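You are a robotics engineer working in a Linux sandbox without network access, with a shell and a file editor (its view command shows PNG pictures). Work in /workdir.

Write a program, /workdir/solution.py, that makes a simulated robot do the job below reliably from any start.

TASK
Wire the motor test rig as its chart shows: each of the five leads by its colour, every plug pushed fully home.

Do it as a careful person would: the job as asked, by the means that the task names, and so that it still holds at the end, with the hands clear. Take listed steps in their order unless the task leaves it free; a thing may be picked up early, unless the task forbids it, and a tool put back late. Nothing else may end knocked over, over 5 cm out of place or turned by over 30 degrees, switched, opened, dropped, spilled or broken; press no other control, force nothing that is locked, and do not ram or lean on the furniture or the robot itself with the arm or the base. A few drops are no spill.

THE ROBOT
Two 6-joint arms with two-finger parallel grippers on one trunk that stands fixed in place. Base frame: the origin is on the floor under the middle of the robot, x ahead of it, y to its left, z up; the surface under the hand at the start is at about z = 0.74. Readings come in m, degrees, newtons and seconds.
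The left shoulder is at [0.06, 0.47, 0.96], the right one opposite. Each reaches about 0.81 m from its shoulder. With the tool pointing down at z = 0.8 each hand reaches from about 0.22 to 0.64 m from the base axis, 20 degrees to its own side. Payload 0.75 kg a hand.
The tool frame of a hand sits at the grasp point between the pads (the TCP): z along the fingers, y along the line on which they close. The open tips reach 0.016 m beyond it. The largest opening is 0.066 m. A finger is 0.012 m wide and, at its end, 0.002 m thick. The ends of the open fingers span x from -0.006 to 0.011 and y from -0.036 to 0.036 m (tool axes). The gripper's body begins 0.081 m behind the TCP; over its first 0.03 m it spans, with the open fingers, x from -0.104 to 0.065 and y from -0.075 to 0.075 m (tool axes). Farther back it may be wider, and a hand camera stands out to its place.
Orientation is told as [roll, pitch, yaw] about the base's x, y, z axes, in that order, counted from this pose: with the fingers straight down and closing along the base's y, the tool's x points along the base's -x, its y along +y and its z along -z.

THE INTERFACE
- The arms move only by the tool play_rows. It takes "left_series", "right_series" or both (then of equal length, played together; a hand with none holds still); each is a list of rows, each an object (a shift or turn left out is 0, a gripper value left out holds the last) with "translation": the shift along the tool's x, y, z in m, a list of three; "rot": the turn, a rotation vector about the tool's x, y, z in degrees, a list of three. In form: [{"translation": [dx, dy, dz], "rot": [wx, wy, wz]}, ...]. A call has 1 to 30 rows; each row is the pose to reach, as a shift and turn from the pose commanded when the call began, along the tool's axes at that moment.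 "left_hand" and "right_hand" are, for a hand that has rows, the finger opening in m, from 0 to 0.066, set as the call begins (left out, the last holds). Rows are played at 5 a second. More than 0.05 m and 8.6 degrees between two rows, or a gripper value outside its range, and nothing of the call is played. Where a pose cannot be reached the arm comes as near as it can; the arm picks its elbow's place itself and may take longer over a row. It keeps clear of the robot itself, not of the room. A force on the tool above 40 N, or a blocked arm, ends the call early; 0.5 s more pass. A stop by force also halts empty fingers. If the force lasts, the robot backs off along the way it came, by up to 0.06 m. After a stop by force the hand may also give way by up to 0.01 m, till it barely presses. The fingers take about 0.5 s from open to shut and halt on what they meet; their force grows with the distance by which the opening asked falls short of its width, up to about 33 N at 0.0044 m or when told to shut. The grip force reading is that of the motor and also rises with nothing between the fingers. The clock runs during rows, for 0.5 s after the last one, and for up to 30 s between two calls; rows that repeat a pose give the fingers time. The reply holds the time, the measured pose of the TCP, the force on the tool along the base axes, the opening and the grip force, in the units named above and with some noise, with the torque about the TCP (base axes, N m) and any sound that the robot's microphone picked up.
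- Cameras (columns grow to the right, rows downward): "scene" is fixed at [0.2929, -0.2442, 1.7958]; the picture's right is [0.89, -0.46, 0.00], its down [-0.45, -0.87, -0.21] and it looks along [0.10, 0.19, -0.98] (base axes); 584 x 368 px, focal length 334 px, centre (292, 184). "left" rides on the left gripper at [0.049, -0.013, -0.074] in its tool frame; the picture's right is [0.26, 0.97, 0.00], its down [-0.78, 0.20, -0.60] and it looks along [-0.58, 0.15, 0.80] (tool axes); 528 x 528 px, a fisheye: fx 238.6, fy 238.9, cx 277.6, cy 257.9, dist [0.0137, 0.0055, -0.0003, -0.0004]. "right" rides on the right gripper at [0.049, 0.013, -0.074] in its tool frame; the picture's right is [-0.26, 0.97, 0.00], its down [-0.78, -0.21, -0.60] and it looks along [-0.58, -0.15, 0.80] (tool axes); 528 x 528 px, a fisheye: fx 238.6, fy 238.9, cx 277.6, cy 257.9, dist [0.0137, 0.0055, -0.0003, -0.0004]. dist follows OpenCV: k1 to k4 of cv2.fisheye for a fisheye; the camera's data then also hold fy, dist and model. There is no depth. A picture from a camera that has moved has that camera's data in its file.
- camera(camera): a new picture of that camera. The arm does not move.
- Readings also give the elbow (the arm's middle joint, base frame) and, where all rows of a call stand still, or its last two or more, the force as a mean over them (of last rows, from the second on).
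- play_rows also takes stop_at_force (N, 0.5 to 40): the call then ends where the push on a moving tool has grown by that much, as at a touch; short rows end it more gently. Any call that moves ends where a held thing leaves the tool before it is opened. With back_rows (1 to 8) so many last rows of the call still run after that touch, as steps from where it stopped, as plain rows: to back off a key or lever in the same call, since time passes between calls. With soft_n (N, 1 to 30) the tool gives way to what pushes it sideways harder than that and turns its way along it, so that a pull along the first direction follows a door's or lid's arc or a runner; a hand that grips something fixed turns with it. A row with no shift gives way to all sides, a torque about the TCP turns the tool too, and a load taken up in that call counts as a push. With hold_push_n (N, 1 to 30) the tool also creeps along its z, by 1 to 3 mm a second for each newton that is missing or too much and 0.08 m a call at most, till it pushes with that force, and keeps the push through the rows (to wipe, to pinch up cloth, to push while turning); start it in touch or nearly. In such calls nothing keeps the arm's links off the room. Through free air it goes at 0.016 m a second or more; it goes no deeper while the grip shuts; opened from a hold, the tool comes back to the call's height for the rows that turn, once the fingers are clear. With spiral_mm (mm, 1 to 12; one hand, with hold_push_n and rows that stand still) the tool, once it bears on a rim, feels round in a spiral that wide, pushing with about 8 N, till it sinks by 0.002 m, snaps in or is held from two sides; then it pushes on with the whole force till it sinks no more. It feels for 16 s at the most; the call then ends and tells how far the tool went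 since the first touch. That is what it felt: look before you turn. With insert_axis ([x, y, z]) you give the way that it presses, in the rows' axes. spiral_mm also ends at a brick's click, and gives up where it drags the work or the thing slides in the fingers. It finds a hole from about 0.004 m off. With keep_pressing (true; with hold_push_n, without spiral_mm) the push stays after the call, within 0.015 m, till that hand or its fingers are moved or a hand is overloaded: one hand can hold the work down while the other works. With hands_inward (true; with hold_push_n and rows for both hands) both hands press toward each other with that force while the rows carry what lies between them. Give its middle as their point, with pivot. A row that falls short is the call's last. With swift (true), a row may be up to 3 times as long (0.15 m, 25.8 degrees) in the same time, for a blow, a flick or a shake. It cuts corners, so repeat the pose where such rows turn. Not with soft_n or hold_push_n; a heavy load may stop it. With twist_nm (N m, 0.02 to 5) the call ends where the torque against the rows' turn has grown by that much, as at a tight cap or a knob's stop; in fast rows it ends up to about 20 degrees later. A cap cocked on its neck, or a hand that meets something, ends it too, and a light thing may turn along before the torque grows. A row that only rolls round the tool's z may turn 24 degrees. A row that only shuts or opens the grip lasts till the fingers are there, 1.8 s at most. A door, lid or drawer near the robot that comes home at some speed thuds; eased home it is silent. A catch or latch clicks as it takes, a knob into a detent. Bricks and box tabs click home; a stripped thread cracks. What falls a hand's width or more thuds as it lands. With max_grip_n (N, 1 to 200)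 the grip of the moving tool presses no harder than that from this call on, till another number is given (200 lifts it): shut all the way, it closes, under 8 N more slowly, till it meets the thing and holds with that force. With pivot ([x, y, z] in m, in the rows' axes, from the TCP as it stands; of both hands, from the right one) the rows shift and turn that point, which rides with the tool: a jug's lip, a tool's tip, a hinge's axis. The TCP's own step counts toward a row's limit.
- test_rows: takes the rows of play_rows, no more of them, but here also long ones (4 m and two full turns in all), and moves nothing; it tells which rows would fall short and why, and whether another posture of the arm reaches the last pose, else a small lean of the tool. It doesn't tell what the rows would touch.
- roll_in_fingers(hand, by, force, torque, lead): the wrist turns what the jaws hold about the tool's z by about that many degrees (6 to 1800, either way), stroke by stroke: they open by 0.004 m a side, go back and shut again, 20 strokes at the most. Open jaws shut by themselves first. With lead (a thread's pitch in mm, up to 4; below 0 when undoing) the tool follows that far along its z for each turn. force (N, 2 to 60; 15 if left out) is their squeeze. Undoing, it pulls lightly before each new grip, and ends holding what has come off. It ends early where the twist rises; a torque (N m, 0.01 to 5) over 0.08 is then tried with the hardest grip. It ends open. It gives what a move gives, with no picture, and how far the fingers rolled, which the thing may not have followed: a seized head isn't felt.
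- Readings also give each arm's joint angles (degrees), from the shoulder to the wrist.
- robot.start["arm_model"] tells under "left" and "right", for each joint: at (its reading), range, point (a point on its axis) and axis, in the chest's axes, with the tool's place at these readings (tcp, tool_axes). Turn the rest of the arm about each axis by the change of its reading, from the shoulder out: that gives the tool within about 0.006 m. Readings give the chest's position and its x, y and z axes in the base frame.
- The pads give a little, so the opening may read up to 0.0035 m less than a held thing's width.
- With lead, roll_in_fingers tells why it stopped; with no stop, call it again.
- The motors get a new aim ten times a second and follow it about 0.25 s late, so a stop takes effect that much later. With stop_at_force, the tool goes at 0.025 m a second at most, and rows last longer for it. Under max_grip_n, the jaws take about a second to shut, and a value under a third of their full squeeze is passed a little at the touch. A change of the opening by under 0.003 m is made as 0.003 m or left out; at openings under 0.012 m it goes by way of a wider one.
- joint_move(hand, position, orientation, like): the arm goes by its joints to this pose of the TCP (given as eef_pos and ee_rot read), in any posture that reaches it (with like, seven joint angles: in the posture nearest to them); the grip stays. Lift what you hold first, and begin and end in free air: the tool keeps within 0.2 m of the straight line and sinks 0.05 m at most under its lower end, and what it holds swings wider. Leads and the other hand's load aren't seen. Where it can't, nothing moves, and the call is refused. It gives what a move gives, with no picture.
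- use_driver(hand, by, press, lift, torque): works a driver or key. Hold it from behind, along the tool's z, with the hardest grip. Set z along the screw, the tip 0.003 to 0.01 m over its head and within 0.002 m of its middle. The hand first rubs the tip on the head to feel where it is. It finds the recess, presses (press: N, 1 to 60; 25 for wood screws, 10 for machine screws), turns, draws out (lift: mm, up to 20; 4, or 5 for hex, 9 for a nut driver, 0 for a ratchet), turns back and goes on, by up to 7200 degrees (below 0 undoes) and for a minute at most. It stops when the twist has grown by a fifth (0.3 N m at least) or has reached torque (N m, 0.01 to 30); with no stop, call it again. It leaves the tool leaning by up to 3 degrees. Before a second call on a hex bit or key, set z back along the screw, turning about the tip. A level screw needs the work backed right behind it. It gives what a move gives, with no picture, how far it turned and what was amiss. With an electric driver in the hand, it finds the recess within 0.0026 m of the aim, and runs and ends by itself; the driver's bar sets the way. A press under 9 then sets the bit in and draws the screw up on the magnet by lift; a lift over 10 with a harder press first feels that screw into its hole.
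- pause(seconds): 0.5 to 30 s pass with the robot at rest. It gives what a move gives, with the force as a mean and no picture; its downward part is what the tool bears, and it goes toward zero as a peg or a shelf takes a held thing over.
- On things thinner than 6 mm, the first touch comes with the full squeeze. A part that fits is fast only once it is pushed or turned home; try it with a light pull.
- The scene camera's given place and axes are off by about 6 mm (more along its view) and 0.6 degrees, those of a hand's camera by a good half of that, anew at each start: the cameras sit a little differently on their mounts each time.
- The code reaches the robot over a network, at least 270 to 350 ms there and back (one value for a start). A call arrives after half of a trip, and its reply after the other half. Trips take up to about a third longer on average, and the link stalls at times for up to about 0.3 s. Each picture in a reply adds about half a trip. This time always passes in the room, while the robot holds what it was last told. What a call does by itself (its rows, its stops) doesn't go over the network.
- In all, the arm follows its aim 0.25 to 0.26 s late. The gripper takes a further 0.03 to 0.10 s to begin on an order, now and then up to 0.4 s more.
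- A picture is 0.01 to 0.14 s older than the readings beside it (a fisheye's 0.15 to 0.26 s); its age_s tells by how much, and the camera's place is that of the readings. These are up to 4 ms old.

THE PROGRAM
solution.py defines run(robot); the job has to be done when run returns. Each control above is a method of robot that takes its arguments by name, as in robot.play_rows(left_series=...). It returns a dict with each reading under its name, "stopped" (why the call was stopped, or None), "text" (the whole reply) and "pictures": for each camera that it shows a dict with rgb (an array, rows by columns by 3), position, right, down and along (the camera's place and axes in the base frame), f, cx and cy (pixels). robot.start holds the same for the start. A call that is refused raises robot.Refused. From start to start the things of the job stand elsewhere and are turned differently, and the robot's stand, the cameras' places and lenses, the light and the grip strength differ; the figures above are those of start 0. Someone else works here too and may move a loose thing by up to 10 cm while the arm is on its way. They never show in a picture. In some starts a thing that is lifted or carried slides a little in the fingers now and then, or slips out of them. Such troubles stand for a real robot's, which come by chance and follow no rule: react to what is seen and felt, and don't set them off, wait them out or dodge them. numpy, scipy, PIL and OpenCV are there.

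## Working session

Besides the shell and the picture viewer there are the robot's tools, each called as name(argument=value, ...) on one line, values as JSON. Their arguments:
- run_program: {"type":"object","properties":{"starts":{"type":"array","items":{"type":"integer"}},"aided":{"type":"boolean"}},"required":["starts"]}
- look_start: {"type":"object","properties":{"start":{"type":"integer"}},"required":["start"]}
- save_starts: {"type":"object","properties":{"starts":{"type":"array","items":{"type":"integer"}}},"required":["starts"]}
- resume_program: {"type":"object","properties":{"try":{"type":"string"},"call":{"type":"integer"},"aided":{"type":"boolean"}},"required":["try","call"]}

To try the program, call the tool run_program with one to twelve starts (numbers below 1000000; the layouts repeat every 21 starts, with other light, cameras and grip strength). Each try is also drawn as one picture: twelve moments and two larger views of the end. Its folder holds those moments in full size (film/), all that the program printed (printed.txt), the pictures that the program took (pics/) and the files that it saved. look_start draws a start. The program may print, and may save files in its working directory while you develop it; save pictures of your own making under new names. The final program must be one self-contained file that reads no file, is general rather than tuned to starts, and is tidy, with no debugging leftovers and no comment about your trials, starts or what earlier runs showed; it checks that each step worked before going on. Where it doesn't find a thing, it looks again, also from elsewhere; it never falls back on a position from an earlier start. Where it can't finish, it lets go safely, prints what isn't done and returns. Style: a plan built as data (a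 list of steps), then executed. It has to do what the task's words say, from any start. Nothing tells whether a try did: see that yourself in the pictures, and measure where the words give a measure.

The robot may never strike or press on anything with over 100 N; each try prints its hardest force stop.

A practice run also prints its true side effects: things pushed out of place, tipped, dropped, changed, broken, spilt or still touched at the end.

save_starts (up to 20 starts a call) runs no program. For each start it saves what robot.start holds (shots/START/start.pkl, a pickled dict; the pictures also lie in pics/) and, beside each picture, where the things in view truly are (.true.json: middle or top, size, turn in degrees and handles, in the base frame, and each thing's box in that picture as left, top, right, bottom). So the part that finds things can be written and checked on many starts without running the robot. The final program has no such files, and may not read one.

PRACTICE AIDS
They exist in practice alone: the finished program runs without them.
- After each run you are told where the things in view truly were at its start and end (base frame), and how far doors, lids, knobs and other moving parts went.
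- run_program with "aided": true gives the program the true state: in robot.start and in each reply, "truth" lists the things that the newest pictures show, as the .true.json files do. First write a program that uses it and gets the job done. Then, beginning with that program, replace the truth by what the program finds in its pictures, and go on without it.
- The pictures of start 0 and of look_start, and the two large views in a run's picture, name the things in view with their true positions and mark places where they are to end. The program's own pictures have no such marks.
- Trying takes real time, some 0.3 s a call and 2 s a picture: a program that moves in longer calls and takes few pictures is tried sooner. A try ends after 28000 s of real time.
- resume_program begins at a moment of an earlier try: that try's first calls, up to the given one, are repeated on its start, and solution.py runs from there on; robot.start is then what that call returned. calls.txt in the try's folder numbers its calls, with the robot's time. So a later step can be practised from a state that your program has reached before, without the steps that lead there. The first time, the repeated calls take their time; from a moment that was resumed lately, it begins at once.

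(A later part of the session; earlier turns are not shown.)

```bash
cd /workdir; ls; ls dev dev/parts runs; wc -l dev/parts/*; cat dev/mk.sh; cat dev/parts/00_head.py dev/parts/10_geometry.py dev/parts/20_kinematics.py
```

```text
dev
pics
runs
shots
solution.py
start0
v
dev:
__pycache__
ba.pkl
ba.py
core.py
exp6.py
fing.py
geo.py
kinfit.py
lib.py
lk.py
loc.pkl
logger.py
mk.sh
mos.npy
parts
scale.py
spy.py
stiff.py
t1.py
t2.py
t3.py
t4.py
t5.py
t6.py
t7.py
t_cal.py

dev/parts:
00_head.py
10_geometry.py
20_kinematics.py
30_calibration.py
35_plugs.py
40_arm.py
50_job.py

runs:
002_start0
003_start0
003_start3
004_start0
005_start0
006_start0
007_start0
008_start2
   33 dev/parts/00_head.py
  135 dev/parts/10_geometry.py
   84 dev/parts/20_kinematics.py
  222 dev/parts/30_calibration.py
  176 dev/parts/35_plugs.py
  177 dev/parts/40_arm.py
  367 dev/parts/50_job.py
 1194 total
#!/bin/bash
cd /workdir/dev; cat parts/*.py > ../solution.py
[ "$1" = final ] || cat logger.py >> ../solution.py
python -m py_compile ../solution.py && wc -l ../solution.py; rm -rf ../__pycache__
"""Wire the motor test rig: five leads, ten plugs, thirteen sockets in a row.

Everything is reckoned in the rig's frame: the origin lies on the mat under the middle of the
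face plates, x points into the rig, y to the left and z up. The hand cameras find that frame
and, with each picture of the rig, calibrate the soft arms against it.
"""
from collections import deque, namedtuple

import cv2
import numpy as np
from scipy.ndimage import gaussian_filter, map_coordinates
from scipy.spatial.transform import Rotation

HANDS = ("left", "right")
SIDE = {"left": 1, "right": -1}

# The chart: which two sockets each lead joins.
CHART = {"red": ("SUPPLY PLUS", "AMMETER 10 A"),
         "yellow": ("AMMETER COM", "CONTROLLER POWER"),
         "black": ("SUPPLY MINUS", "CONTROLLER GND"),
         "blue": ("CONTROLLER OUT A", "MOTOR A"),
         "purple": ("CONTROLLER OUT B", "MOTOR B")}

# The rig's front, from left to right.
SOCKETS = ("SUPPLY EARTH", "SUPPLY MINUS", "SUPPLY PLUS", "AMMETER 10 A", "AMMETER mA", "AMMETER COM",
           "CONTROLLER GND", "CONTROLLER POWER", "CONTROLLER OUT A", "CONTROLLER OUT B",
           "MOTOR A", "MOTOR B", "MOTOR TACHO")
SOCKET_Y = (303 - np.array([0, 48, 96, 163, 207, 251, 316, 360, 404, 448, 514, 560, 606])) / 1000
SOCKET_X, SOCKET_Z, SOCKET_RADIUS = -0.0009, 0.048, 0.0107
RED_SOCKET = 2
FRAMED_PLATES = ((0.1623, 0.0297), (0.0084, -0.1664), (-0.1877, -0.3262))
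PLATE_Z = (0.005, 0.0741)


# ---------------------------------------------------------------- geometry

def turn(rotvec):
    return cv2.Rodrigues(np.asarray(rotvec, float))[0]


def turn_of(matrix):
    return Rotation.from_matrix(matrix).as_rotvec()


def about_x(angle):
    c, s = np.cos(angle), np.sin(angle)
    return np.array([[1, 0, 0], [0, c, -s], [0, s, c]])


def about_y(angle):
    c, s = np.cos(angle), np.sin(angle)
    return np.array([[c, 0, s], [0, 1, 0], [-s, 0, c]])


def about_z(angle):
    c, s = np.cos(angle), np.sin(angle)
    return np.array([[c, -s, 0], [s, c, 0], [0, 0, 1.0]])


def unit(vectors):
    return vectors / (np.linalg.norm(vectors, axis=-1, keepdims=True) + 1e-12)


def wrap(angle):
    return (angle + np.pi) % (2 * np.pi) - np.pi


class Pose:
    """A place p and axes R (as columns)."""

    def __init__(self, p, R):
        self.p, self.R = np.asarray(p, float), R

    def __matmul__(self, other):
        return Pose(self.p + self.R @ other.p, self.R @ other.R)

    def inverse(self):
        return Pose(-self.R.T @ self.p, self.R.T)

    def apply(self, points):
        return self.p + np.asarray(points) @ self.R.T

    def shifted(self, shift):
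        return Pose(self.p + shift, self.R)

    def nudged(self, step):
        """Shifted by step[:3] and turned about its own place by the rotation vector step[3:]."""
        return Pose(self.p + step[:3], turn(step[3:6]) @ self.R)

    def step_to(self, other):
        return np.r_[other.p - self.p, turn_of(other.R @ self.R.T)]


class View:
    """A picture, its lens and the pose of its camera."""

    def __init__(self, picture, pose=None):
        self.picture, self.rgb = picture, picture["rgb"]
        self.focal = np.array([picture["f"], picture.get("fy", picture["f"])])
        self.centre = np.array([picture["cx"], picture["cy"]])
        self.dist = picture.get("dist")
        if pose is None:
            u, _, vt = np.linalg.svd(np.array([picture["right"], picture["down"], picture["along"]]).T)
            pose = Pose(picture["position"], u @ vt)
        self.pose = pose

    def at(self, pose):
        return View(self.picture, pose)

    def project(self, points):
        q = (np.asarray(points) - self.pose.p) @ self.pose.R
        if self.dist is None:
            return q[..., :2] / np.maximum(q[..., 2:], 1e-3) * self.focal + self.centre
        radius = np.hypot(q[..., 0], q[..., 1]) + 1e-12
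        angle = np.arctan2(radius, q[..., 2])
        k, a2 = self.dist, angle * angle
        bent = angle * (1 + a2 * (k[0] + a2 * (k[1] + a2 * (k[2] + a2 * k[3]))))
        return q[..., :2] * (bent / radius)[..., None] * self.focal + self.centre

    def covers(self, pixels):
        size = np.array(self.rgb.shape[1::-1])
        inside = np.all((pixels > 3) & (pixels < size - 4), axis=-1)
        if self.dist is None:
            return inside
        return inside & (np.linalg.norm(pixels - self.centre, axis=-1) < 1.1 * self.focal[0])


def sample(image, pixels):
    pixels = pixels.astype(np.float32)
    return cv2.remap(image, pixels[..., 0], pixels[..., 1], cv2.INTER_LINEAR)


Outline = namedtuple("Outline", "points along lighter")


def find_edges(view, image, outline, reach):
    """Seek a dark-to-light edge within reach pixels of each outline point: found, pixel, normal."""
    pixels = view.project(outline.points)
    tangent = unit(view.project(outline.points + 1e-4 * unit(outline.along)) - pixels)
    normal = np.stack([-tangent[:, 1], tangent[:, 0]], 1)
    spread = ((view.project(outline.points + 1e-4 * unit(outline.lighter)) - pixels) * normal).sum(1)
    normal *= np.where(spread < 0, -1, 1)[:, None]
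    offsets = np.arange(-reach - 1.5, reach + 1.6, 0.5)
    probes = (pixels[:, None, None] + offsets[None, :, None, None] * normal[:, None, None]
              + np.array([-1, 0, 1])[None, None, :, None] * tangent[:, None, None])
    profile = map_coordinates(image, [probes[..., 1], probes[..., 0]], order=1).mean(2)
    contrast = (profile[:, 4:] - profile[:, :-4]) / (profile[:, 4:] + profile[:, :-4] + 12)
    slope, offsets = profile[:, 3:-1] - profile[:, 1:-3], offsets[2:-2]
    best = 1 + np.argmax((slope * (contrast > 0.1) * (1 - 0.4 * (offsets / reach) ** 2))[:, 1:-1], 1)
    rows = np.arange(len(pixels))
    before, peak, after = (slope[rows, best + k] for k in (-1, 0, 1))
    offset = offsets[best] + 0.5 * np.clip(0.5 * (before - after) / np.minimum(before - 2 * peak + after, -1e-3), -1, 1)
    found = ((contrast[rows, best] > 0.1) & (peak >= np.maximum(before, after))
             & (np.abs(spread) > 0.045) & view.covers(pixels))
    return found, pixels + offset[:, None] * normal, normal


def robust_fit(residuals, start, mean, prior, scale, rounds=4):
    """Gauss-Newton with Cauchy weights and a Gaussian prior: estimate, data's information, residuals."""
    x = np.array(start, float)
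    for _ in range(rounds):
        r = residuals(x)
        jacobian = np.stack([(residuals(x + 1e-6 * e) - r) / 1e-6 for e in np.eye(len(x))], 1)
        weighted = jacobian.T / (scale ** 2 + r ** 2)
        information = weighted @ jacobian
        x = x - np.linalg.solve(information + prior, weighted @ r + prior @ (x - mean))
    return x, information, residuals(x)


# ---------------------------------------------------------------- the arms' kinematics

DOWN = np.diag([-1.0, 1.0, -1.0])
UPPER_ARM, FOREARM, HAND_LENGTH = np.array([0.0595, 0, 0.3]), 0.3, 0.1997
STIFFNESS = np.array([60, 190, 200, 34, 90, 6.0])
JOINT_RANGE = np.radians([[-170, 170], [-100, 67], [5, 172], [-165, 165], [0, 122], [-168, 168]])


def tool_axes(yaw, tilt, roll=0.0):
    """Fingers leaning forward by tilt, rolled about the forward line, which heads along yaw (radians)."""
    return about_z(yaw) @ about_x(roll) @ about_y(-tilt) @ DOWN


def shoulder_of(hand):
    return np.array([0.06, 0.47 * SIDE[hand], 0.96])


def linkage(hand, q):
    """The tool's pose in the base frame, and a point on each joint's axis and its direction."""
    sign, shoulder = -SIDE[hand], shoulder_of(hand)
    waist = about_z(sign * q[0])
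    elbow = shoulder + waist @ about_y(q[1]) @ UPPER_ARM
    forearm = waist @ about_y(q[1] + q[2]) @ about_z(sign * q[3])
    wrist = elbow + FOREARM * forearm[:, 2]
    R = forearm @ about_y(q[4]) @ about_z(sign * q[5])
    points = np.array([shoulder, shoulder, elbow, wrist, wrist, wrist])
    axes = np.array([[0, 0, sign], waist[:, 1], waist[:, 1], sign * forearm[:, 2], forearm[:, 1], sign * R[:, 2]])
    return Pose(wrist + HAND_LENGTH * R[:, 2], R), points, axes


def forward(hand, q):
    return linkage(hand, q)[0]


def jacobian(hand, q):
    pose, points, axes = linkage(hand, q)
    return np.vstack([np.cross(axes, pose.p - points).T, axes.T])


def gravity_load(hand, q):
    """Roughly the torque (N m) that the arm's weight puts on each joint."""
    pose, points, axes = linkage(hand, q)
    weights = (((points[1] + points[2]) / 2, 7.8, 2), ((points[2] + points[3]) / 2, 6.9, 3),
               (pose.apply([-0.01, 0, -0.11]), 7.8, 6))
    load = np.zeros(6)
    for centre, weight, joints in weights:
        lever = centre - points[:joints]
        load[:joints] += weight * (axes[:joints, 1] * lever[:, 0] - axes[:joints, 0] * lever[:, 1])
    return load


def wrist_of(hand, q):
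    """The wrist's centre, from the shoulder."""
    return linkage(hand, q)[1][3] - shoulder_of(hand)


def reach_for(hand, wrist):
    """The first three joint angles that put the wrist there, elbow up; stretched if it is too far."""
    upper = np.linalg.norm(UPPER_ARM)
    span = np.clip(np.linalg.norm(wrist), 0.05, upper + FOREARM - 1e-6)
    azimuth, lean = np.arctan2(wrist[1], wrist[0]), np.arctan2(np.hypot(wrist[0], wrist[1]), wrist[2])
    first = lean - np.arccos((upper ** 2 + span ** 2 - FOREARM ** 2) / (2 * upper * span))
    first -= np.arctan2(UPPER_ARM[0], UPPER_ARM[2])
    second = lean + np.arccos((FOREARM ** 2 + span ** 2 - upper ** 2) / (2 * FOREARM * span))
    return np.array([-SIDE[hand] * azimuth, first, second - first])


def inverse(hand, pose):
    """Joint angles for a tool pose in the base frame."""
    sign, arm = -SIDE[hand], reach_for(hand, pose.p - HAND_LENGTH * pose.R[:, 2] - shoulder_of(hand))
    M = (about_z(sign * arm[0]) @ about_y(arm[1] + arm[2])).T @ pose.R
    return np.r_[arm, sign * np.arctan2(M[1, 2], M[0, 2]), np.arccos(np.clip(M[2, 2], -1, 1)),
                 sign * np.arctan2(M[2, 1], -M[2, 0])]


def within_range(q):
    return bool(np.all((q > JOINT_RANGE[:, 0]) & (q < JOINT_RANGE[:, 1])))


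def read_pose(reply, hand):
    angles = Rotation.from_euler("xyz", reply[hand + "_ee_rot"], degrees=True)
    return Pose(reply[hand + "_eef_pos"], angles.as_matrix() @ DOWN)
```

```bash
cd /workdir; cat dev/parts/30_calibration.py
```

```text
# ---------------------------------------------------------------- seeing the rig and the fingers

def rig_outline():
    """The rims of the sockets and the borders of the framed face plates."""
    parts = []
    angles = np.arange(20) * np.pi / 10
    radial = np.stack([0 * angles, np.cos(angles), np.sin(angles)], 1)
    for y in SOCKET_Y:
        parts.append(([SOCKET_X, y, SOCKET_Z] + SOCKET_RADIUS * radial, radial))
    for left, right in FRAMED_PLATES:
        for z, up in zip(PLATE_Z, (1, -1)):
            parts.append((np.linspace([0, left - 0.006, z], [0, right + 0.006, z], 24), np.tile([0, 0, up], (24, 1))))
        for y, inward in ((left, -1), (right, 1)):
            parts.append((np.linspace([0, y, 0.01], [0, y, 0.064], 9), np.tile([0, inward, 0], (9, 1))))
    points, lighter = (np.vstack(column).astype(float) for column in zip(*parts))
    return Outline(points, np.cross(lighter, [1, 0, 0]), lighter)


RIG_OUTLINE = rig_outline()


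def plate_image(view):
    """Light where the grey plates are; sockets of any colour, frames and the mat are darker."""
    return gaussian_filter(view.rgb.min(2).astype(np.float32), 0.6)


def find_discs(view, depth):
    """Dark discs on the upright plane x = depth: their (y, z) on it and their pixels."""
    cell = 0.0015
    z, y = np.meshgrid(SOCKET_Z + np.arange(0.09, -0.09, -cell), np.arange(0.55, -0.55, -cell), indexing="ij")
    pixels = view.project(np.stack([np.full_like(z, depth), y, z], -1))
    image = np.log(sample(plate_image(view), pixels) + 8)

    def mean_over(mask):
        return cv2.filter2D(image, -1, (mask / mask.sum()).astype(np.float32))

    score = np.zeros_like(image)
    for radius in (0.0088, 0.0107, 0.013):
        half = int(1.45 * radius / cell) + 1
        dy, dx = np.mgrid[-half:half + 1, -half:half + 1]
        distance, angle = np.hypot(dx, dy) * cell / radius, np.arctan2(dy, dx)
        disc, ring = (distance > 0.3) & (distance < 0.85), (distance > 1.1) & (distance < 1.45)
        whole = mean_over(disc)
        sectors = [np.cos(angle - k * np.pi / 4) > 0.92 for k in range(8)]
        steps = [mean_over(ring & s) - np.maximum(mean_over(disc & s), whole) for s in sectors]
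        score = np.maximum(score, np.min(steps, 0))
    score = cv2.GaussianBlur(score, (0, 0), 1)
    peaks = (score == cv2.dilate(score, np.ones((13, 13)))) & (score > 0.2)
    return np.stack([y[peaks], z[peaks]], 1), pixels[peaks]


def match_sockets(view, depth, window):
    """Lay the row's pattern over the discs: the best score, its lead over other rows, {socket: pixel}."""
    places, pixels = find_discs(view, depth)
    rgb = cv2.blur(view.rgb, (5, 5)).astype(float)[pixels[:, 1].astype(int), pixels[:, 0].astype(int)]
    red = rgb[:, 0] > 1.5 * rgb[:, 1] + 5
    rows = []
    for a, b in np.argwhere(places[:, None, 0] - places[None, :, 0] > 0.03):
        span = places[b] - places[a]
        if abs(span[1]) > 0.15 * abs(span[0]) + 0.002:
            continue
        scale = span[0] / (SOCKET_Y[None] - SOCKET_Y[:, None] + 1e-9)
        for i, j in np.argwhere((scale > 0.82) & (scale < 1.22) & (abs(places[a, 0] - SOCKET_Y) < window)[:, None]):
            row = places[a] + span * ((SOCKET_Y - SOCKET_Y[i]) / (SOCKET_Y[j] - SOCKET_Y[i]))[:, None]
            gaps = np.linalg.norm(row[:, None] - places[None], axis=2)
            nearest, fit = gaps.argmin(1), np.clip(1 - (gaps.min(1) / 0.008) ** 2, 0, 1)
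            score = fit @ np.where(red[nearest], np.where(np.arange(13) == RED_SOCKET, 3, -2), 1)
            rows.append((score, {k: nearest[k] for k in np.flatnonzero(fit)}))
    if not rows:
        return 0, 0, {}
    score, best = max(rows, key=lambda row: row[0])
    rival = max((s for s, row in rows if not set(row.items()) & set(best.items())), default=0)
    return score, score - rival, {k: pixels[n] for k, n in best.items()}


def locate_by_rig(view, tool, covariance):
    """Refine a hand's pose from its picture of the rig: the pose and the picture's information, or None."""
    mount, prior = tool.inverse() @ view.pose, np.linalg.inv(covariance)
    doubt = np.sqrt(np.trace(covariance[:3, :3]))

    def moved(step):
        return view.at(tool.nudged(step) @ mount)

    step, reaches = np.zeros(6), (3, 2, 2)
    if doubt > 0.004:
        depths = (-0.04, 0, 0.04) if doubt > 0.03 else (0,)
        score, lead, matches = max((match_sockets(view, d, 0.02 + 3 * doubt) for d in depths), key=lambda m: m[0])
        if score < 2.5 or lead < 0.8:
            return None
        centres = np.array([[SOCKET_X, SOCKET_Y[k], SOCKET_Z] for k in matches])
        seen = np.array(list(matches.values()))
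        for scale in (30, 6, 1.5):
            step = robust_fit(lambda x: (moved(x).project(centres) - seen).ravel(), step, 0, prior, scale)[0]
        reaches = (4, 4, 3, 2, 2)
    image = plate_image(view)
    for reach in reaches:
        found, pixels, normals = find_edges(moved(step), image, RIG_OUTLINE, reach)
        if found.sum() < 25:
            return None

        def misses(x):
            return ((moved(x).project(RIG_OUTLINE.points[found]) - pixels[found]) * normals[found]).sum(1)

        step, information, left_over = robust_fit(misses, step, 0, prior, 0.2 * reach)
    if np.mean(np.abs(left_over) < 0.7) < 0.6:
        return None
    step = robust_fit(misses, step, step, 0.02 * prior, 0.4, rounds=3)[0]
    return tool.nudged(step), 0.4 * information


def finger_outline(opening):
    """The edges round the two fingertips, in the tool frame."""
    edges = (((0.0096, 0.0016, 0.016), (0.0158, 0.0145, -0.014), (1, 0.5, 0), 16),
             ((0.0096, 0, 0.016), (-0.0007, 0, 0.016), (0, -1, 0.3), 6),
             ((-0.0007, 0, 0.016), (-0.0036, 0, -0.014), (-0.3, -1, 0), 16))
    parts = []
    for mirror in np.array([[1, -1, 1], [1, 1, 1]]):
        for start, end, lighter, count in edges:
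            along = np.subtract(end, start)
            points = start + along * np.linspace(0.15, 0.85, count)[:, None] + [0, opening / 2, 0]
            parts.append([v * mirror for v in (points, np.tile(along, (count, 1)), np.tile(lighter, (count, 1)))])
    return Outline(*(np.vstack(column).astype(float) for column in zip(*parts)))


def fit_mount(views, mount, opening):
    """Where the camera truly sits on its hand, from the outline of the open fingers; None if unclear."""
    image = gaussian_filter(np.max([v.rgb[..., 1] for v in views], 0).astype(np.float32), 0.6)
    outline, prior = finger_outline(opening), np.diag(np.r_[[0.005] * 3, [0.003] * 3] ** -2.0)

    def moved(step):
        return views[0].at(mount.nudged(step))

    def contrast(step):
        light, dark = (moved(step).project(outline.points + s * 0.0012 * unit(outline.lighter)) for s in (1, -1))
        return np.log((sample(image, light[None]) + 10) / (sample(image, dark[None]) + 10)).clip(-0.5, 0.7).sum()

    grid = np.mgrid[-0.012:0.0121:0.002, -0.012:0.0121:0.002, -0.015:0.0151:0.003].reshape(3, -1).T
    step = max((np.r_[mount.R @ shift, 0, 0, 0] for shift in grid), key=contrast)
    for reach in (6, 4, 2):
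        found, pixels, normals = find_edges(moved(step), image, outline, reach)
        step, _, left_over = robust_fit(
            lambda x: ((moved(x).project(outline.points) - pixels) * normals).sum(1)[found], step, 0, prior, 0.2 * reach)
    return mount.nudged(step) if np.sum(np.abs(left_over) < 0.7) > 0.6 * len(found) else None


class Calibration:
    """Turns joint readings into true tool poses in the rig's frame, and learns from each sight of the rig.

    Unknowns: the rig's place and heading; for each arm its joint offsets, the joints' give under
    the arm's weight, and a small shift and turn of the tool.
    """
    RIG_GUESS = np.array([0.53, 0.0, 0.74, 0.0])
    SPREAD = np.r_[0.04, 0.08, 0.004, 0.02,
                   np.tile(np.r_[0.012, 0.015, 0.02, 0.035, 0.035, 0.035, 0, 0.0015, 0.002, 0.012, 0.006, 0.004,
                                 [0.0025] * 3, [0.008] * 3], 2)] + 1e-9
    USUAL_LOAD = np.array([0, 5.5, 2.9, 0, 0, 0])
    UNMODELLED = np.diag(np.r_[[0.0006] * 3, [0.003] * 3] ** 2)

    def __init__(self):
        self.values = np.zeros(len(self.SPREAD))
        self.covariance = np.diag(self.SPREAD ** 2)
        self.sightings = []
        self.local = dict.fromkeys(HANDS)

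    @staticmethod
    def block(hand):
        return slice(4, 22) if hand == "left" else slice(22, 40)

    def base(self):
        """The robot's base frame, as seen from the rig."""
        place = self.RIG_GUESS + self.values[:4]
        return Pose(place[:3], about_z(place[3])).inverse()

    def modelled(self, hand, q):
        own, load = self.values[self.block(hand)], gravity_load(hand, q) - self.USUAL_LOAD
        return self.base() @ forward(hand, q + own[:6] + own[6:12] * load) @ Pose(own[12:15], turn(own[15:18]))

    def sensitivity(self, hand, q):
        pose, both = self.modelled(hand, q), np.kron(np.eye(2), self.base().R)
        joints = both @ jacobian(hand, q)
        result = np.zeros((6, len(self.values)))
        result[:3, :3] = -self.base().R
        result[:, 3] = -np.r_[-pose.p[1], pose.p[0], 0, 0, 0, 1]
        result[:, self.block(hand)] = np.hstack([joints, joints * (gravity_load(hand, q) - self.USUAL_LOAD),
                                                 np.kron(np.eye(2), pose.R)])
        return result

    def pose(self, hand, q):
        pose = self.modelled(hand, q)
        if self.local[hand] is None:
            return pose
        seen_at, correction = self.local[hand]
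        return pose.nudged(correction * np.exp(-np.sum((q - seen_at) ** 2) / 0.5))

    def joints(self, hand, pose):
        """The readings at which the tool truly stands at this pose."""
        aim = pose
        for _ in range(3):
            q = inverse(hand, self.base().inverse() @ aim)
            aim = aim.nudged(self.pose(hand, q).step_to(pose).clip(-0.1, 0.1))
        return inverse(hand, self.base().inverse() @ aim)

    def doubt(self, hand, q):
        sensitivity = self.sensitivity(hand, q)
        return sensitivity @ self.covariance @ sensitivity.T + 2 * self.UNMODELLED

    def learn(self, hand, q, pose, information):
        weight = np.linalg.solve(np.eye(6) + information @ self.UNMODELLED, information)
        self.sightings.append((hand, q, pose, weight))
        for _ in range(3 if len(self.sightings) < 8 else 1):
            total, pull = np.diag(self.SPREAD ** -2.0), -self.values / self.SPREAD ** 2
            for seen_hand, seen_q, seen_pose, seen_weight in self.sightings:
                miss = self.modelled(seen_hand, seen_q).step_to(seen_pose)
                sensitivity = self.sensitivity(seen_hand, seen_q)
                trust = 1 if seen_pose is pose else 1 / (1 + miss @ seen_weight @ miss / 30)
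                total = total + trust * sensitivity.T @ seen_weight @ sensitivity
                pull = pull + trust * sensitivity.T @ seen_weight @ miss
            self.covariance = np.linalg.inv(total)
            self.values = self.values + self.covariance @ pull
        self.local[hand] = q, self.UNMODELLED @ weight @ self.modelled(hand, q).step_to(pose)
```

```bash
cd /workdir; cat dev/parts/35_plugs.py
```

```text
# ---------------------------------------------------------------- seeing the plugs

# A plug's frame: the origin in the middle of its body, x toward the pin.
BODY_END, PIN_TIP, TAIL_END, LYING_Z = 0.0131, 0.027, -0.021, 0.006

# Hues as (log red/green, log blue/green) against the mat's, and the mix of channels that shows each lead best.
HUES = {"red": (1.35, 0.08), "yellow": (0.55, -0.75), "blue": (-0.08, 0.7), "purple": (0.9, 0.9),
        "mat": (0, 0), "grey": (0.42, 0.18), "steel": (0.2, 0.36)}
TINTS = {"red": (1, -1, 0), "yellow": (0.6, 0.4, -1), "blue": (-0.3, -0.7, 1), "purple": (0.3, -1, 0.7),
         "black": (0, -1, 0)}


def plug_body():
    """The front and back rims of the body, a square with rounded corners."""
    angles = np.arange(48) * np.pi / 24
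    section = np.stack([np.cos(angles), np.sin(angles)], 1)
    section *= 0.0057 / np.linalg.norm(section, 4.4, axis=1, keepdims=True)
    return np.vstack([np.c_[np.full(48, x), section] for x in (BODY_END, -BODY_END)])


PLUG_BODY = plug_body()


class Colours:
    """What each pixel of a picture shows, judged against the green mat."""

    def __init__(self, rgb):
        rgb = cv2.GaussianBlur(rgb.astype(np.float32), (0, 0), 0.6)
        green = (rgb[..., 1] > 1.25 * rgb[..., 0] + 3) & (rgb[..., 1] > rgb[..., 2])
        mat = np.median(rgb[green], 0) if green.sum() > 500 else np.float32([85, 130, 103])
        self.level = (rgb + 8) / (mat + 8)
        hue = np.log(self.level[..., ::2] / self.level[..., 1:2])
        near = {name: np.exp(-np.linalg.norm(hue - np.float32(h), axis=2) / 0.06) for name, h in HUES.items()}
        total = sum(near.values()) + 1e-30
        self.share = {name: value / total for name, value in near.items()}
        weight = np.float32(green) + 1e-4
        around = cv2.GaussianBlur(self.level[..., 1] * weight, (0, 0), 10) / cv2.GaussianBlur(weight, (0, 0), 10)
        dark = np.clip((0.68 - self.level[..., 1] / np.maximum(around, 0.35)) / 0.16, 0, 1)
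        self.share["black"] = dark * (1 - sum(self.share[name] for name in TINTS if name != "black"))

    def edge_image(self, colour, inside):
        """Dark where this colour is, scaled by the pixels known to show it."""
        tint = self.level @ np.float32(TINTS[colour])
        own = np.median(sample(tint, inside[None]))
        span = -own if colour == "black" else own
        return np.clip(30 + 100 * (own - tint) / max(span, 0.1), 0, None)


def plug_outline(view, plug):
    """The body's silhouette in the plug's frame, without the part that the tail hides."""
    eye, pixels = plug.inverse().apply(view.pose.p), view.project(plug.apply(PLUG_BODY))
    hull = cv2.convexHull(pixels.astype(np.float32), returnPoints=False)[:, 0]
    points, along = [], []
    for i, j in zip(hull, np.roll(hull, -1)):
        count = max(1, int(np.linalg.norm(pixels[i] - pixels[j]) / 1.5))
        points.append(PLUG_BODY[i] + (PLUG_BODY[j] - PLUG_BODY[i]) * (np.arange(count)[:, None] + 0.5) / count)
        along.append(np.tile(PLUG_BODY[j] - PLUG_BODY[i], (count, 1)))
    points, along = np.vstack(points), np.vstack(along)
    outward = np.cross(along, points - eye)
    outward *= np.sign((outward * points).sum(1))[:, None]
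    tail = np.linspace([-BODY_END - 0.001, 0, 0], [TAIL_END - 0.012, 0, 0], 12)
    clear = np.linalg.norm(np.cross(tail - eye, unit(points - eye)[:, None]), axis=2).min(1) > 0.005
    return Outline(points[clear], along[clear], outward[clear])


def fit_plug(sights, colour, guess, spread, reaches=(4, 3, 2), usable=None):
    """Fit a plug to its outline in (view, colours) pairs: its pose and the share of the outline that agrees.

    spread tells how far it may lie from the guess, along and about its own axes.
    """
    def moved(step):
        return guess @ Pose(step[:3], turn(step[3:]))

    inside = np.linspace([-0.008, 0, 0.003], [0.008, 0, 0.003], 15)
    images = [colours.edge_image(colour, view.project(guess.apply(inside))) for view, colours in sights]
    step, prior = np.zeros(6), np.diag(np.asarray(spread, float) ** -2)
    for reach in reaches:
        plug, edges, sought = moved(step), [], 0
        for (view, _), image in zip(sights, images):
            points, along, outward = plug_outline(view, plug)
            placed = Outline(plug.apply(points), along @ plug.R.T, outward @ plug.R.T)
            found, pixels, normals = find_edges(view, image, placed, reach)
            wanted = usable(placed) if usable else np.ones(len(points), bool)
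            found, sought = found & wanted, sought + wanted.sum()
            edges.append((view, points[found], pixels[found], normals[found]))

        def misses(x):
            return np.concatenate([((view.project(moved(x).apply(points)) - pixels) * normals).sum(1)
                                   for view, points, pixels, normals in edges])

        step, _, left_over = robust_fit(misses, step, 0, prior, 0.25 * reach, rounds=3)
    return moved(step), np.sum(np.abs(left_over) < 0.7) / max(sought, 1)


def match_plug(view, share, plug, shifts):
    """How well a plug, shifted by each of shifts, covers a patch of its colour and no more."""
    points, _, outward = (column[::2] for column in plug_outline(view, plug))
    tail = np.linspace([-BODY_END - 0.003, 0, 0], [TAIL_END - 0.007, 0, 0], 6)
    pin = np.linspace([BODY_END + 0.008, 0, 0], [PIN_TIP, 0, 0], 4)

    def mean(places):
        return sample(share, view.project(plug.apply(places) + shifts[:, None])).mean(1)

    inner, outer = points - 0.0018 * unit(outward), points + 0.0025 * unit(outward)
    return 0.75 * mean(inner) + 0.25 * mean(tail) - 0.8 * mean(outer) - 0.2 * mean(pin)


def lying(x, y, yaw):
    return Pose([x, y, LYING_Z], about_z(yaw))


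def heading(plug):
    return np.arctan2(plug.R[1, 0], plug.R[0, 0])


MAT_CELL = 0.002
MAT = np.stack(np.meshgrid(np.arange(-0.37, -0.004, MAT_CELL), np.arange(-0.56, 0.56, MAT_CELL), [LYING_Z],
                           indexing="ij"), -1)[:, :, 0]
LYING_SPREAD = (0.004, 0.004, 0.0005, 0.05, 0.02, 0.15)
Sighting = namedtuple("Sighting", "colour pose score")


def disc(diameter):
    size = int(round(diameter / MAT_CELL)) | 1
    return cv2.getStructuringElement(cv2.MORPH_ELLIPSE, (size, size))


def find_plugs(view, colours):
    """The plugs that lie on the mat in this picture."""
    pixels, offset = view.project(MAT), MAT - view.pose.p
    usable = view.covers(pixels) & (np.hypot(offset[..., 0], offset[..., 1]) < -1.9 * offset[..., 2])
    shifts = np.mgrid[-0.008:0.0081:0.002, -0.008:0.0081:0.002, 0:1].reshape(3, -1).T
    sightings = []
    for colour in CHART:
        share = colours.share[colour].astype(np.float32)
        patch = sample(share, pixels) * usable
        thick = cv2.erode(np.uint8(patch > 0.5), disc(0.009))
        count, _, stats, centres = cv2.connectedComponentsWithStats(thick)
        for blob in range(1, count):
            if not 3 <= stats[blob, cv2.CC_STAT_AREA] <= 260:
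                continue
            x, y = MAT[0, 0, :2] + centres[blob, ::-1] * MAT_CELL
            guess = best_lying(view, share, x, y, np.radians(np.arange(0, 360, 15)), shifts)[0]
            guess, score = best_lying(view, share, *guess.p[:2], heading(guess) + np.radians([-8, -4, 0, 4, 8]), shifts / 2)
            if score > 0.45:
                pose, agreement = fit_plug([(view, colours)], colour, guess, LYING_SPREAD)
                if agreement > 0.35:
                    sightings.append(Sighting(colour, pose, score * (0.5 + 0.5 * agreement)))
    return sightings


def best_lying(view, share, x, y, yaws, shifts):
    scores = np.array([match_plug(view, share, lying(x, y, yaw), shifts) for yaw in yaws])
    i, j = np.unravel_index(scores.argmax(), scores.shape)
    return lying(x, y, yaws[i]).shifted(shifts[j]), scores[i, j]


def leads_on_mat(view, colours):
    """Where the picture shows a lead on the mat, and where it shows the mat clearly enough to tell."""
    pixels, offset = view.project(MAT), MAT - view.pose.p
    leads = sample(sum(colours.share[colour] for colour in CHART).astype(np.float32), pixels) > 0.5
    hidden = cv2.dilate(cv2.erode(np.uint8(leads), disc(0.026)), disc(0.05)) > 0
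    return leads, ~hidden & view.covers(pixels) & (np.hypot(offset[..., 0], offset[..., 1]) < -1.5 * offset[..., 2])


def fit_held_plug(view, colour, guess, opening, spread):
    """Fit a plug between the fingers; the view and the poses are in the tool frame."""
    def clear_of_fingers(outline):
        depths = np.arange(-0.02, 0.03 if colour == "black" else 0.0001, 0.001)
        probes = outline.points[:, None] + unit(outline.points - view.pose.p)[:, None] * depths[:, None]
        x, y, back = probes[..., 0], np.abs(probes[..., 1]), 0.016 - probes[..., 2]
        return ~np.any((back > -0.0007) & (x < 0.0103 + 0.21 * back) & (x > -0.0014 - 0.1 * back) & (y > opening / 2), 1)

    return fit_plug([(view, Colours(view.rgb))], colour, guess, spread, (6, 4, 2, 2), clear_of_fingers)
```

```bash
cd /workdir; cat dev/parts/40_arm.py
```

```text
# ---------------------------------------------------------------- moving an arm

class Setback(Exception):
    """A step didn't work out this time."""


class Halted(Setback):
    """A move ended before its last row."""


# Corners of the gripper in the tool frame, and the rig's tiers, the chart and a shelf as boxes in the rig's frame.
GRIPPER = np.array([[x, side * y, z] for side in (1, -1) for x, y, z in (
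    (-0.104, 0.028, -0.081), (-0.104, 0.028, -0.14), (-0.06, 0.028, -0.081), (-0.035, 0.075, -0.081),
    (0.045, 0.075, -0.081), (0.068, 0.03, -0.068), (0.085, 0.03, -0.11), (0.022, 0.045, -0.035),
    (-0.005, 0.025, -0.03), (-0.008, 0.04, -0.06))])
OBSTACLES = np.array([[[-1, -1, -1], [1, 1, 0]], [[0, -0.335, 0], [1, 0.335, 0.078]], [[0.045, -0.335, 0], [1, 0.335, 0.14]],
                      [[0.15, -1, 0], [1, 1, 1]], [[-0.02, -1, 0.3], [1, -0.2, 1]]])
TRAVEL_HEIGHT = 0.1


def clearance(tool):
    points = tool.apply(GRIPPER)[:, None]
    return np.maximum(OBSTACLES[:, 0] - points, points - OBSTACLES[:, 1]).max(2).min()


class Arm:
    """One arm, moved by true tool poses in the rig's frame, with its sag and friction made up for."""

    def __init__(self, robot, hand, calibration):
        self.robot, self.hand, self.calibration = robot, hand, calibration
        self.snapped = False
        self.note(robot.start)
        self.given_mount = read_pose(robot.start, hand).inverse() @ View(robot.start["pictures"][hand]).pose
        self.mount = self.given_mount
        self.lag_error = np.zeros((2, 6))
        self.command, self.in_step = self.q, False

    def note(self, reply):
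        self.q = inverse(self.hand, read_pose(reply, self.hand))
        self.opening = reply[self.hand + "_opening"]
        self.force = np.array(reply.get(self.hand + "_mean force", reply[self.hand + "_contact_force"]))
        self.snapped |= "snap" in reply["text"]

    @property
    def pose(self):
        return self.calibration.pose(self.hand, self.q)

    def joints(self, pose):
        return self.calibration.joints(self.hand, pose)

    def lags(self, q):
        """By how much each joint rests beyond its command after turning up (row 0) or down (row 1)."""
        shoulder = 0.2 + 0.26 * gravity_load(self.hand, q)[1]
        usual = [[-0.12, 0.25, -0.05, -0.2, -0.22, -0.2], [0.2, shoulder, 0.8, 0.35, 0.32, 0.2]]
        return np.radians(usual) + self.lag_error

    def jump(self, pose):
        """Go by the robot's own joint move, after which the commanded pose is known exactly."""
        q = self.joints(pose)
        command = q - self.lags(q).mean(0)
        aim = forward(self.hand, command)
        angles = Rotation.from_matrix(aim.R @ DOWN).as_euler("xyz", degrees=True)
        self.note(self.robot.joint_move(hand=self.hand, position=aim.p.tolist(), orientation=angles.tolist(),
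                                        like=np.insert(np.degrees(command), 2, 0).tolist()))
        self.command, self.in_step = command, True

    def play(self, commands, opening=None, **options):
        """Play joint commands as rows; long steps between them are split."""
        series, last = [], self.command
        for command in commands:
            step = forward(self.hand, last).step_to(forward(self.hand, command))
            parts = 1 + int(max(np.linalg.norm(step[:3]) / 0.043, np.linalg.norm(step[3:]) / 0.13))
            series += list(np.linspace(last, command, parts + 1)[1:])
            last = command
        if opening is not None:
            options[self.hand + "_hand"] = opening
        for first in range(0, len(series), 30):
            here, batch = forward(self.hand, self.command).inverse(), series[first:first + 30]
            steps = [here @ forward(self.hand, command) for command in batch]
            rows = [{"translation": s.p.tolist(), "rot": np.degrees(turn_of(s.R)).tolist()} for s in steps]
            reply = self.robot.play_rows(**{self.hand + "_series": rows}, **options)
            self.note(reply)
            self.command = batch[-1]
            if reply["stopped"]:
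                self.command, self.in_step = self.q, False
                raise Halted(reply["stopped"])

    def follow(self, path, rest=1, **options):
        """Lead the joints through these readings."""
        start, lag, last, commands = self.q, self.q - self.command, self.q, []
        heading = np.zeros(6)
        for q in path:
            moving = np.abs(q - last) > np.radians(0.03)
            heading, last = np.where(moving, np.sign(q - last), heading), np.where(moving, q, last)
            up, down = self.lags(q)
            commands.append(q - np.where(heading > 0, up, np.where(heading < 0, down, lag)))
        self.play(commands + commands[-1:] * rest, **options)
        return start, heading

    def strain(self, pose):
        """How awkward a pose is for this arm: 0 is easy, infinity out of reach or too near something."""
        if clearance(pose) < 0.004:
            return np.inf
        q = self.joints(pose)
        span, bend = np.linalg.norm(wrist_of(self.hand, q)), np.degrees(q[4])
        if span > 0.587 or bend < 11 or not within_range(q):
            return np.inf
        return (max(span - 0.55, 0) / 0.025) ** 2 + (max(24 - bend, 0) / 9) ** 2

    def line(self, start, goal, stride):
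        step = start.step_to(goal)
        count = 1 + int(max(np.linalg.norm(step[:3]) / stride, np.linalg.norm(step[3:]) / (5 * stride)))
        return [self.joints(start.nudged(step * k / count)) for k in range(1, count + 1)]

    def transit(self, start, goal):
        """The wrist goes straight and turns joint by joint; the path arches if the hand would dip."""
        first, last = self.joints(start), self.joints(goal)
        count = 2 + int(max(np.linalg.norm(goal.p - start.p) / 0.028, np.abs(last - first).max() / 0.11))
        eased = (1 - np.cos(np.linspace(0, np.pi, count + 1)[1:])) / 2
        near, far = wrist_of(self.hand, first), wrist_of(self.hand, last)
        room, height = min(0.02, clearance(start), clearance(goal)), min(start.p[2], goal.p[2], TRAVEL_HEIGHT)
        for arch in (0, 0.015, 0.03, 0.05, 0.08):
            bulge = np.array([-0.7 * arch, 0, arch])
            path = [np.r_[reach_for(self.hand, near + t * (far - near) + np.sin(np.pi * t) * bulge),
                          (first + t * (last - first))[3:]] for t in eased]
            poses = [self.calibration.pose(self.hand, q) for q in path]
            if all(clearance(pose) > room - 0.002 and pose.p[2] > height - 0.008 for pose in poses):
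                break
        return path

    def travel(self, pose, **options):
        """Go up, across over the plugs and leads, and down to a pose."""
        here = self.pose
        start, goal = (end.shifted([0, 0, max(TRAVEL_HEIGHT - end.p[2], 0)]) for end in (here, pose))
        self.follow(self.line(here, start, 0.02) + self.transit(start, goal) + self.line(goal, pose, 0.012), **options)

    def glide(self, pose, stride=0.008, **options):
        """Go to a pose on a straight line, and learn how the joints lag."""
        start, heading = self.follow(self.line(self.pose, pose, stride), **options)
        surprise = (self.q - self.command - self.lags(self.q)).clip(-0.006, 0.006)
        moved = (self.q - start) * heading > np.radians(0.15)
        self.lag_error += 0.5 * surprise * np.array([moved & (heading > 0), moved & (heading < 0)])
        self.lag_error = self.lag_error.clip(-0.02, 0.02)

    def press(self, pose, point, force, rows=3):
        """Aim at a pose with the joints wound up so that a point of the tool pushes along +x with this force."""
        q = self.joints(pose)
        push = self.calibration.base().R.T @ [force, 0, 0]
        wrench = np.r_[push, np.cross(forward(self.hand, q).R @ point, push)]
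        up, down = self.lags(q)
        lag = np.where(self.joints(pose.shifted([0.002, 0, 0])) > q, up, down) if force else (up + down) / 2
        command = q - lag + jacobian(self.hand, q).T @ wrench / STIFFNESS
        self.play([*np.linspace(self.command, command, rows + 1)[1:], command])

    def grip(self, opening, **options):
        self.play([self.command] * 3, opening=opening, **options)

    def photograph(self):
        """A picture, and the joint readings at which it was taken."""
        view = View(self.robot.camera(camera=self.hand)["pictures"][self.hand])
        self.q = inverse(self.hand, view.pose @ self.given_mount.inverse())
        return view, self.q

    def look(self):
        """Take a picture, calibrate on the rig if it shows, and return the view in the rig's frame."""
        view, q = self.photograph()
        self.sight(view, q)
        return view.at(self.pose @ self.mount)

    def sight(self, view, q):
        tool = self.calibration.modelled(self.hand, q)
        located = locate_by_rig(view.at(tool @ self.mount), tool, self.calibration.doubt(self.hand, q))
        if located:
            self.calibration.learn(self.hand, q, *located)
        return located is not None
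```

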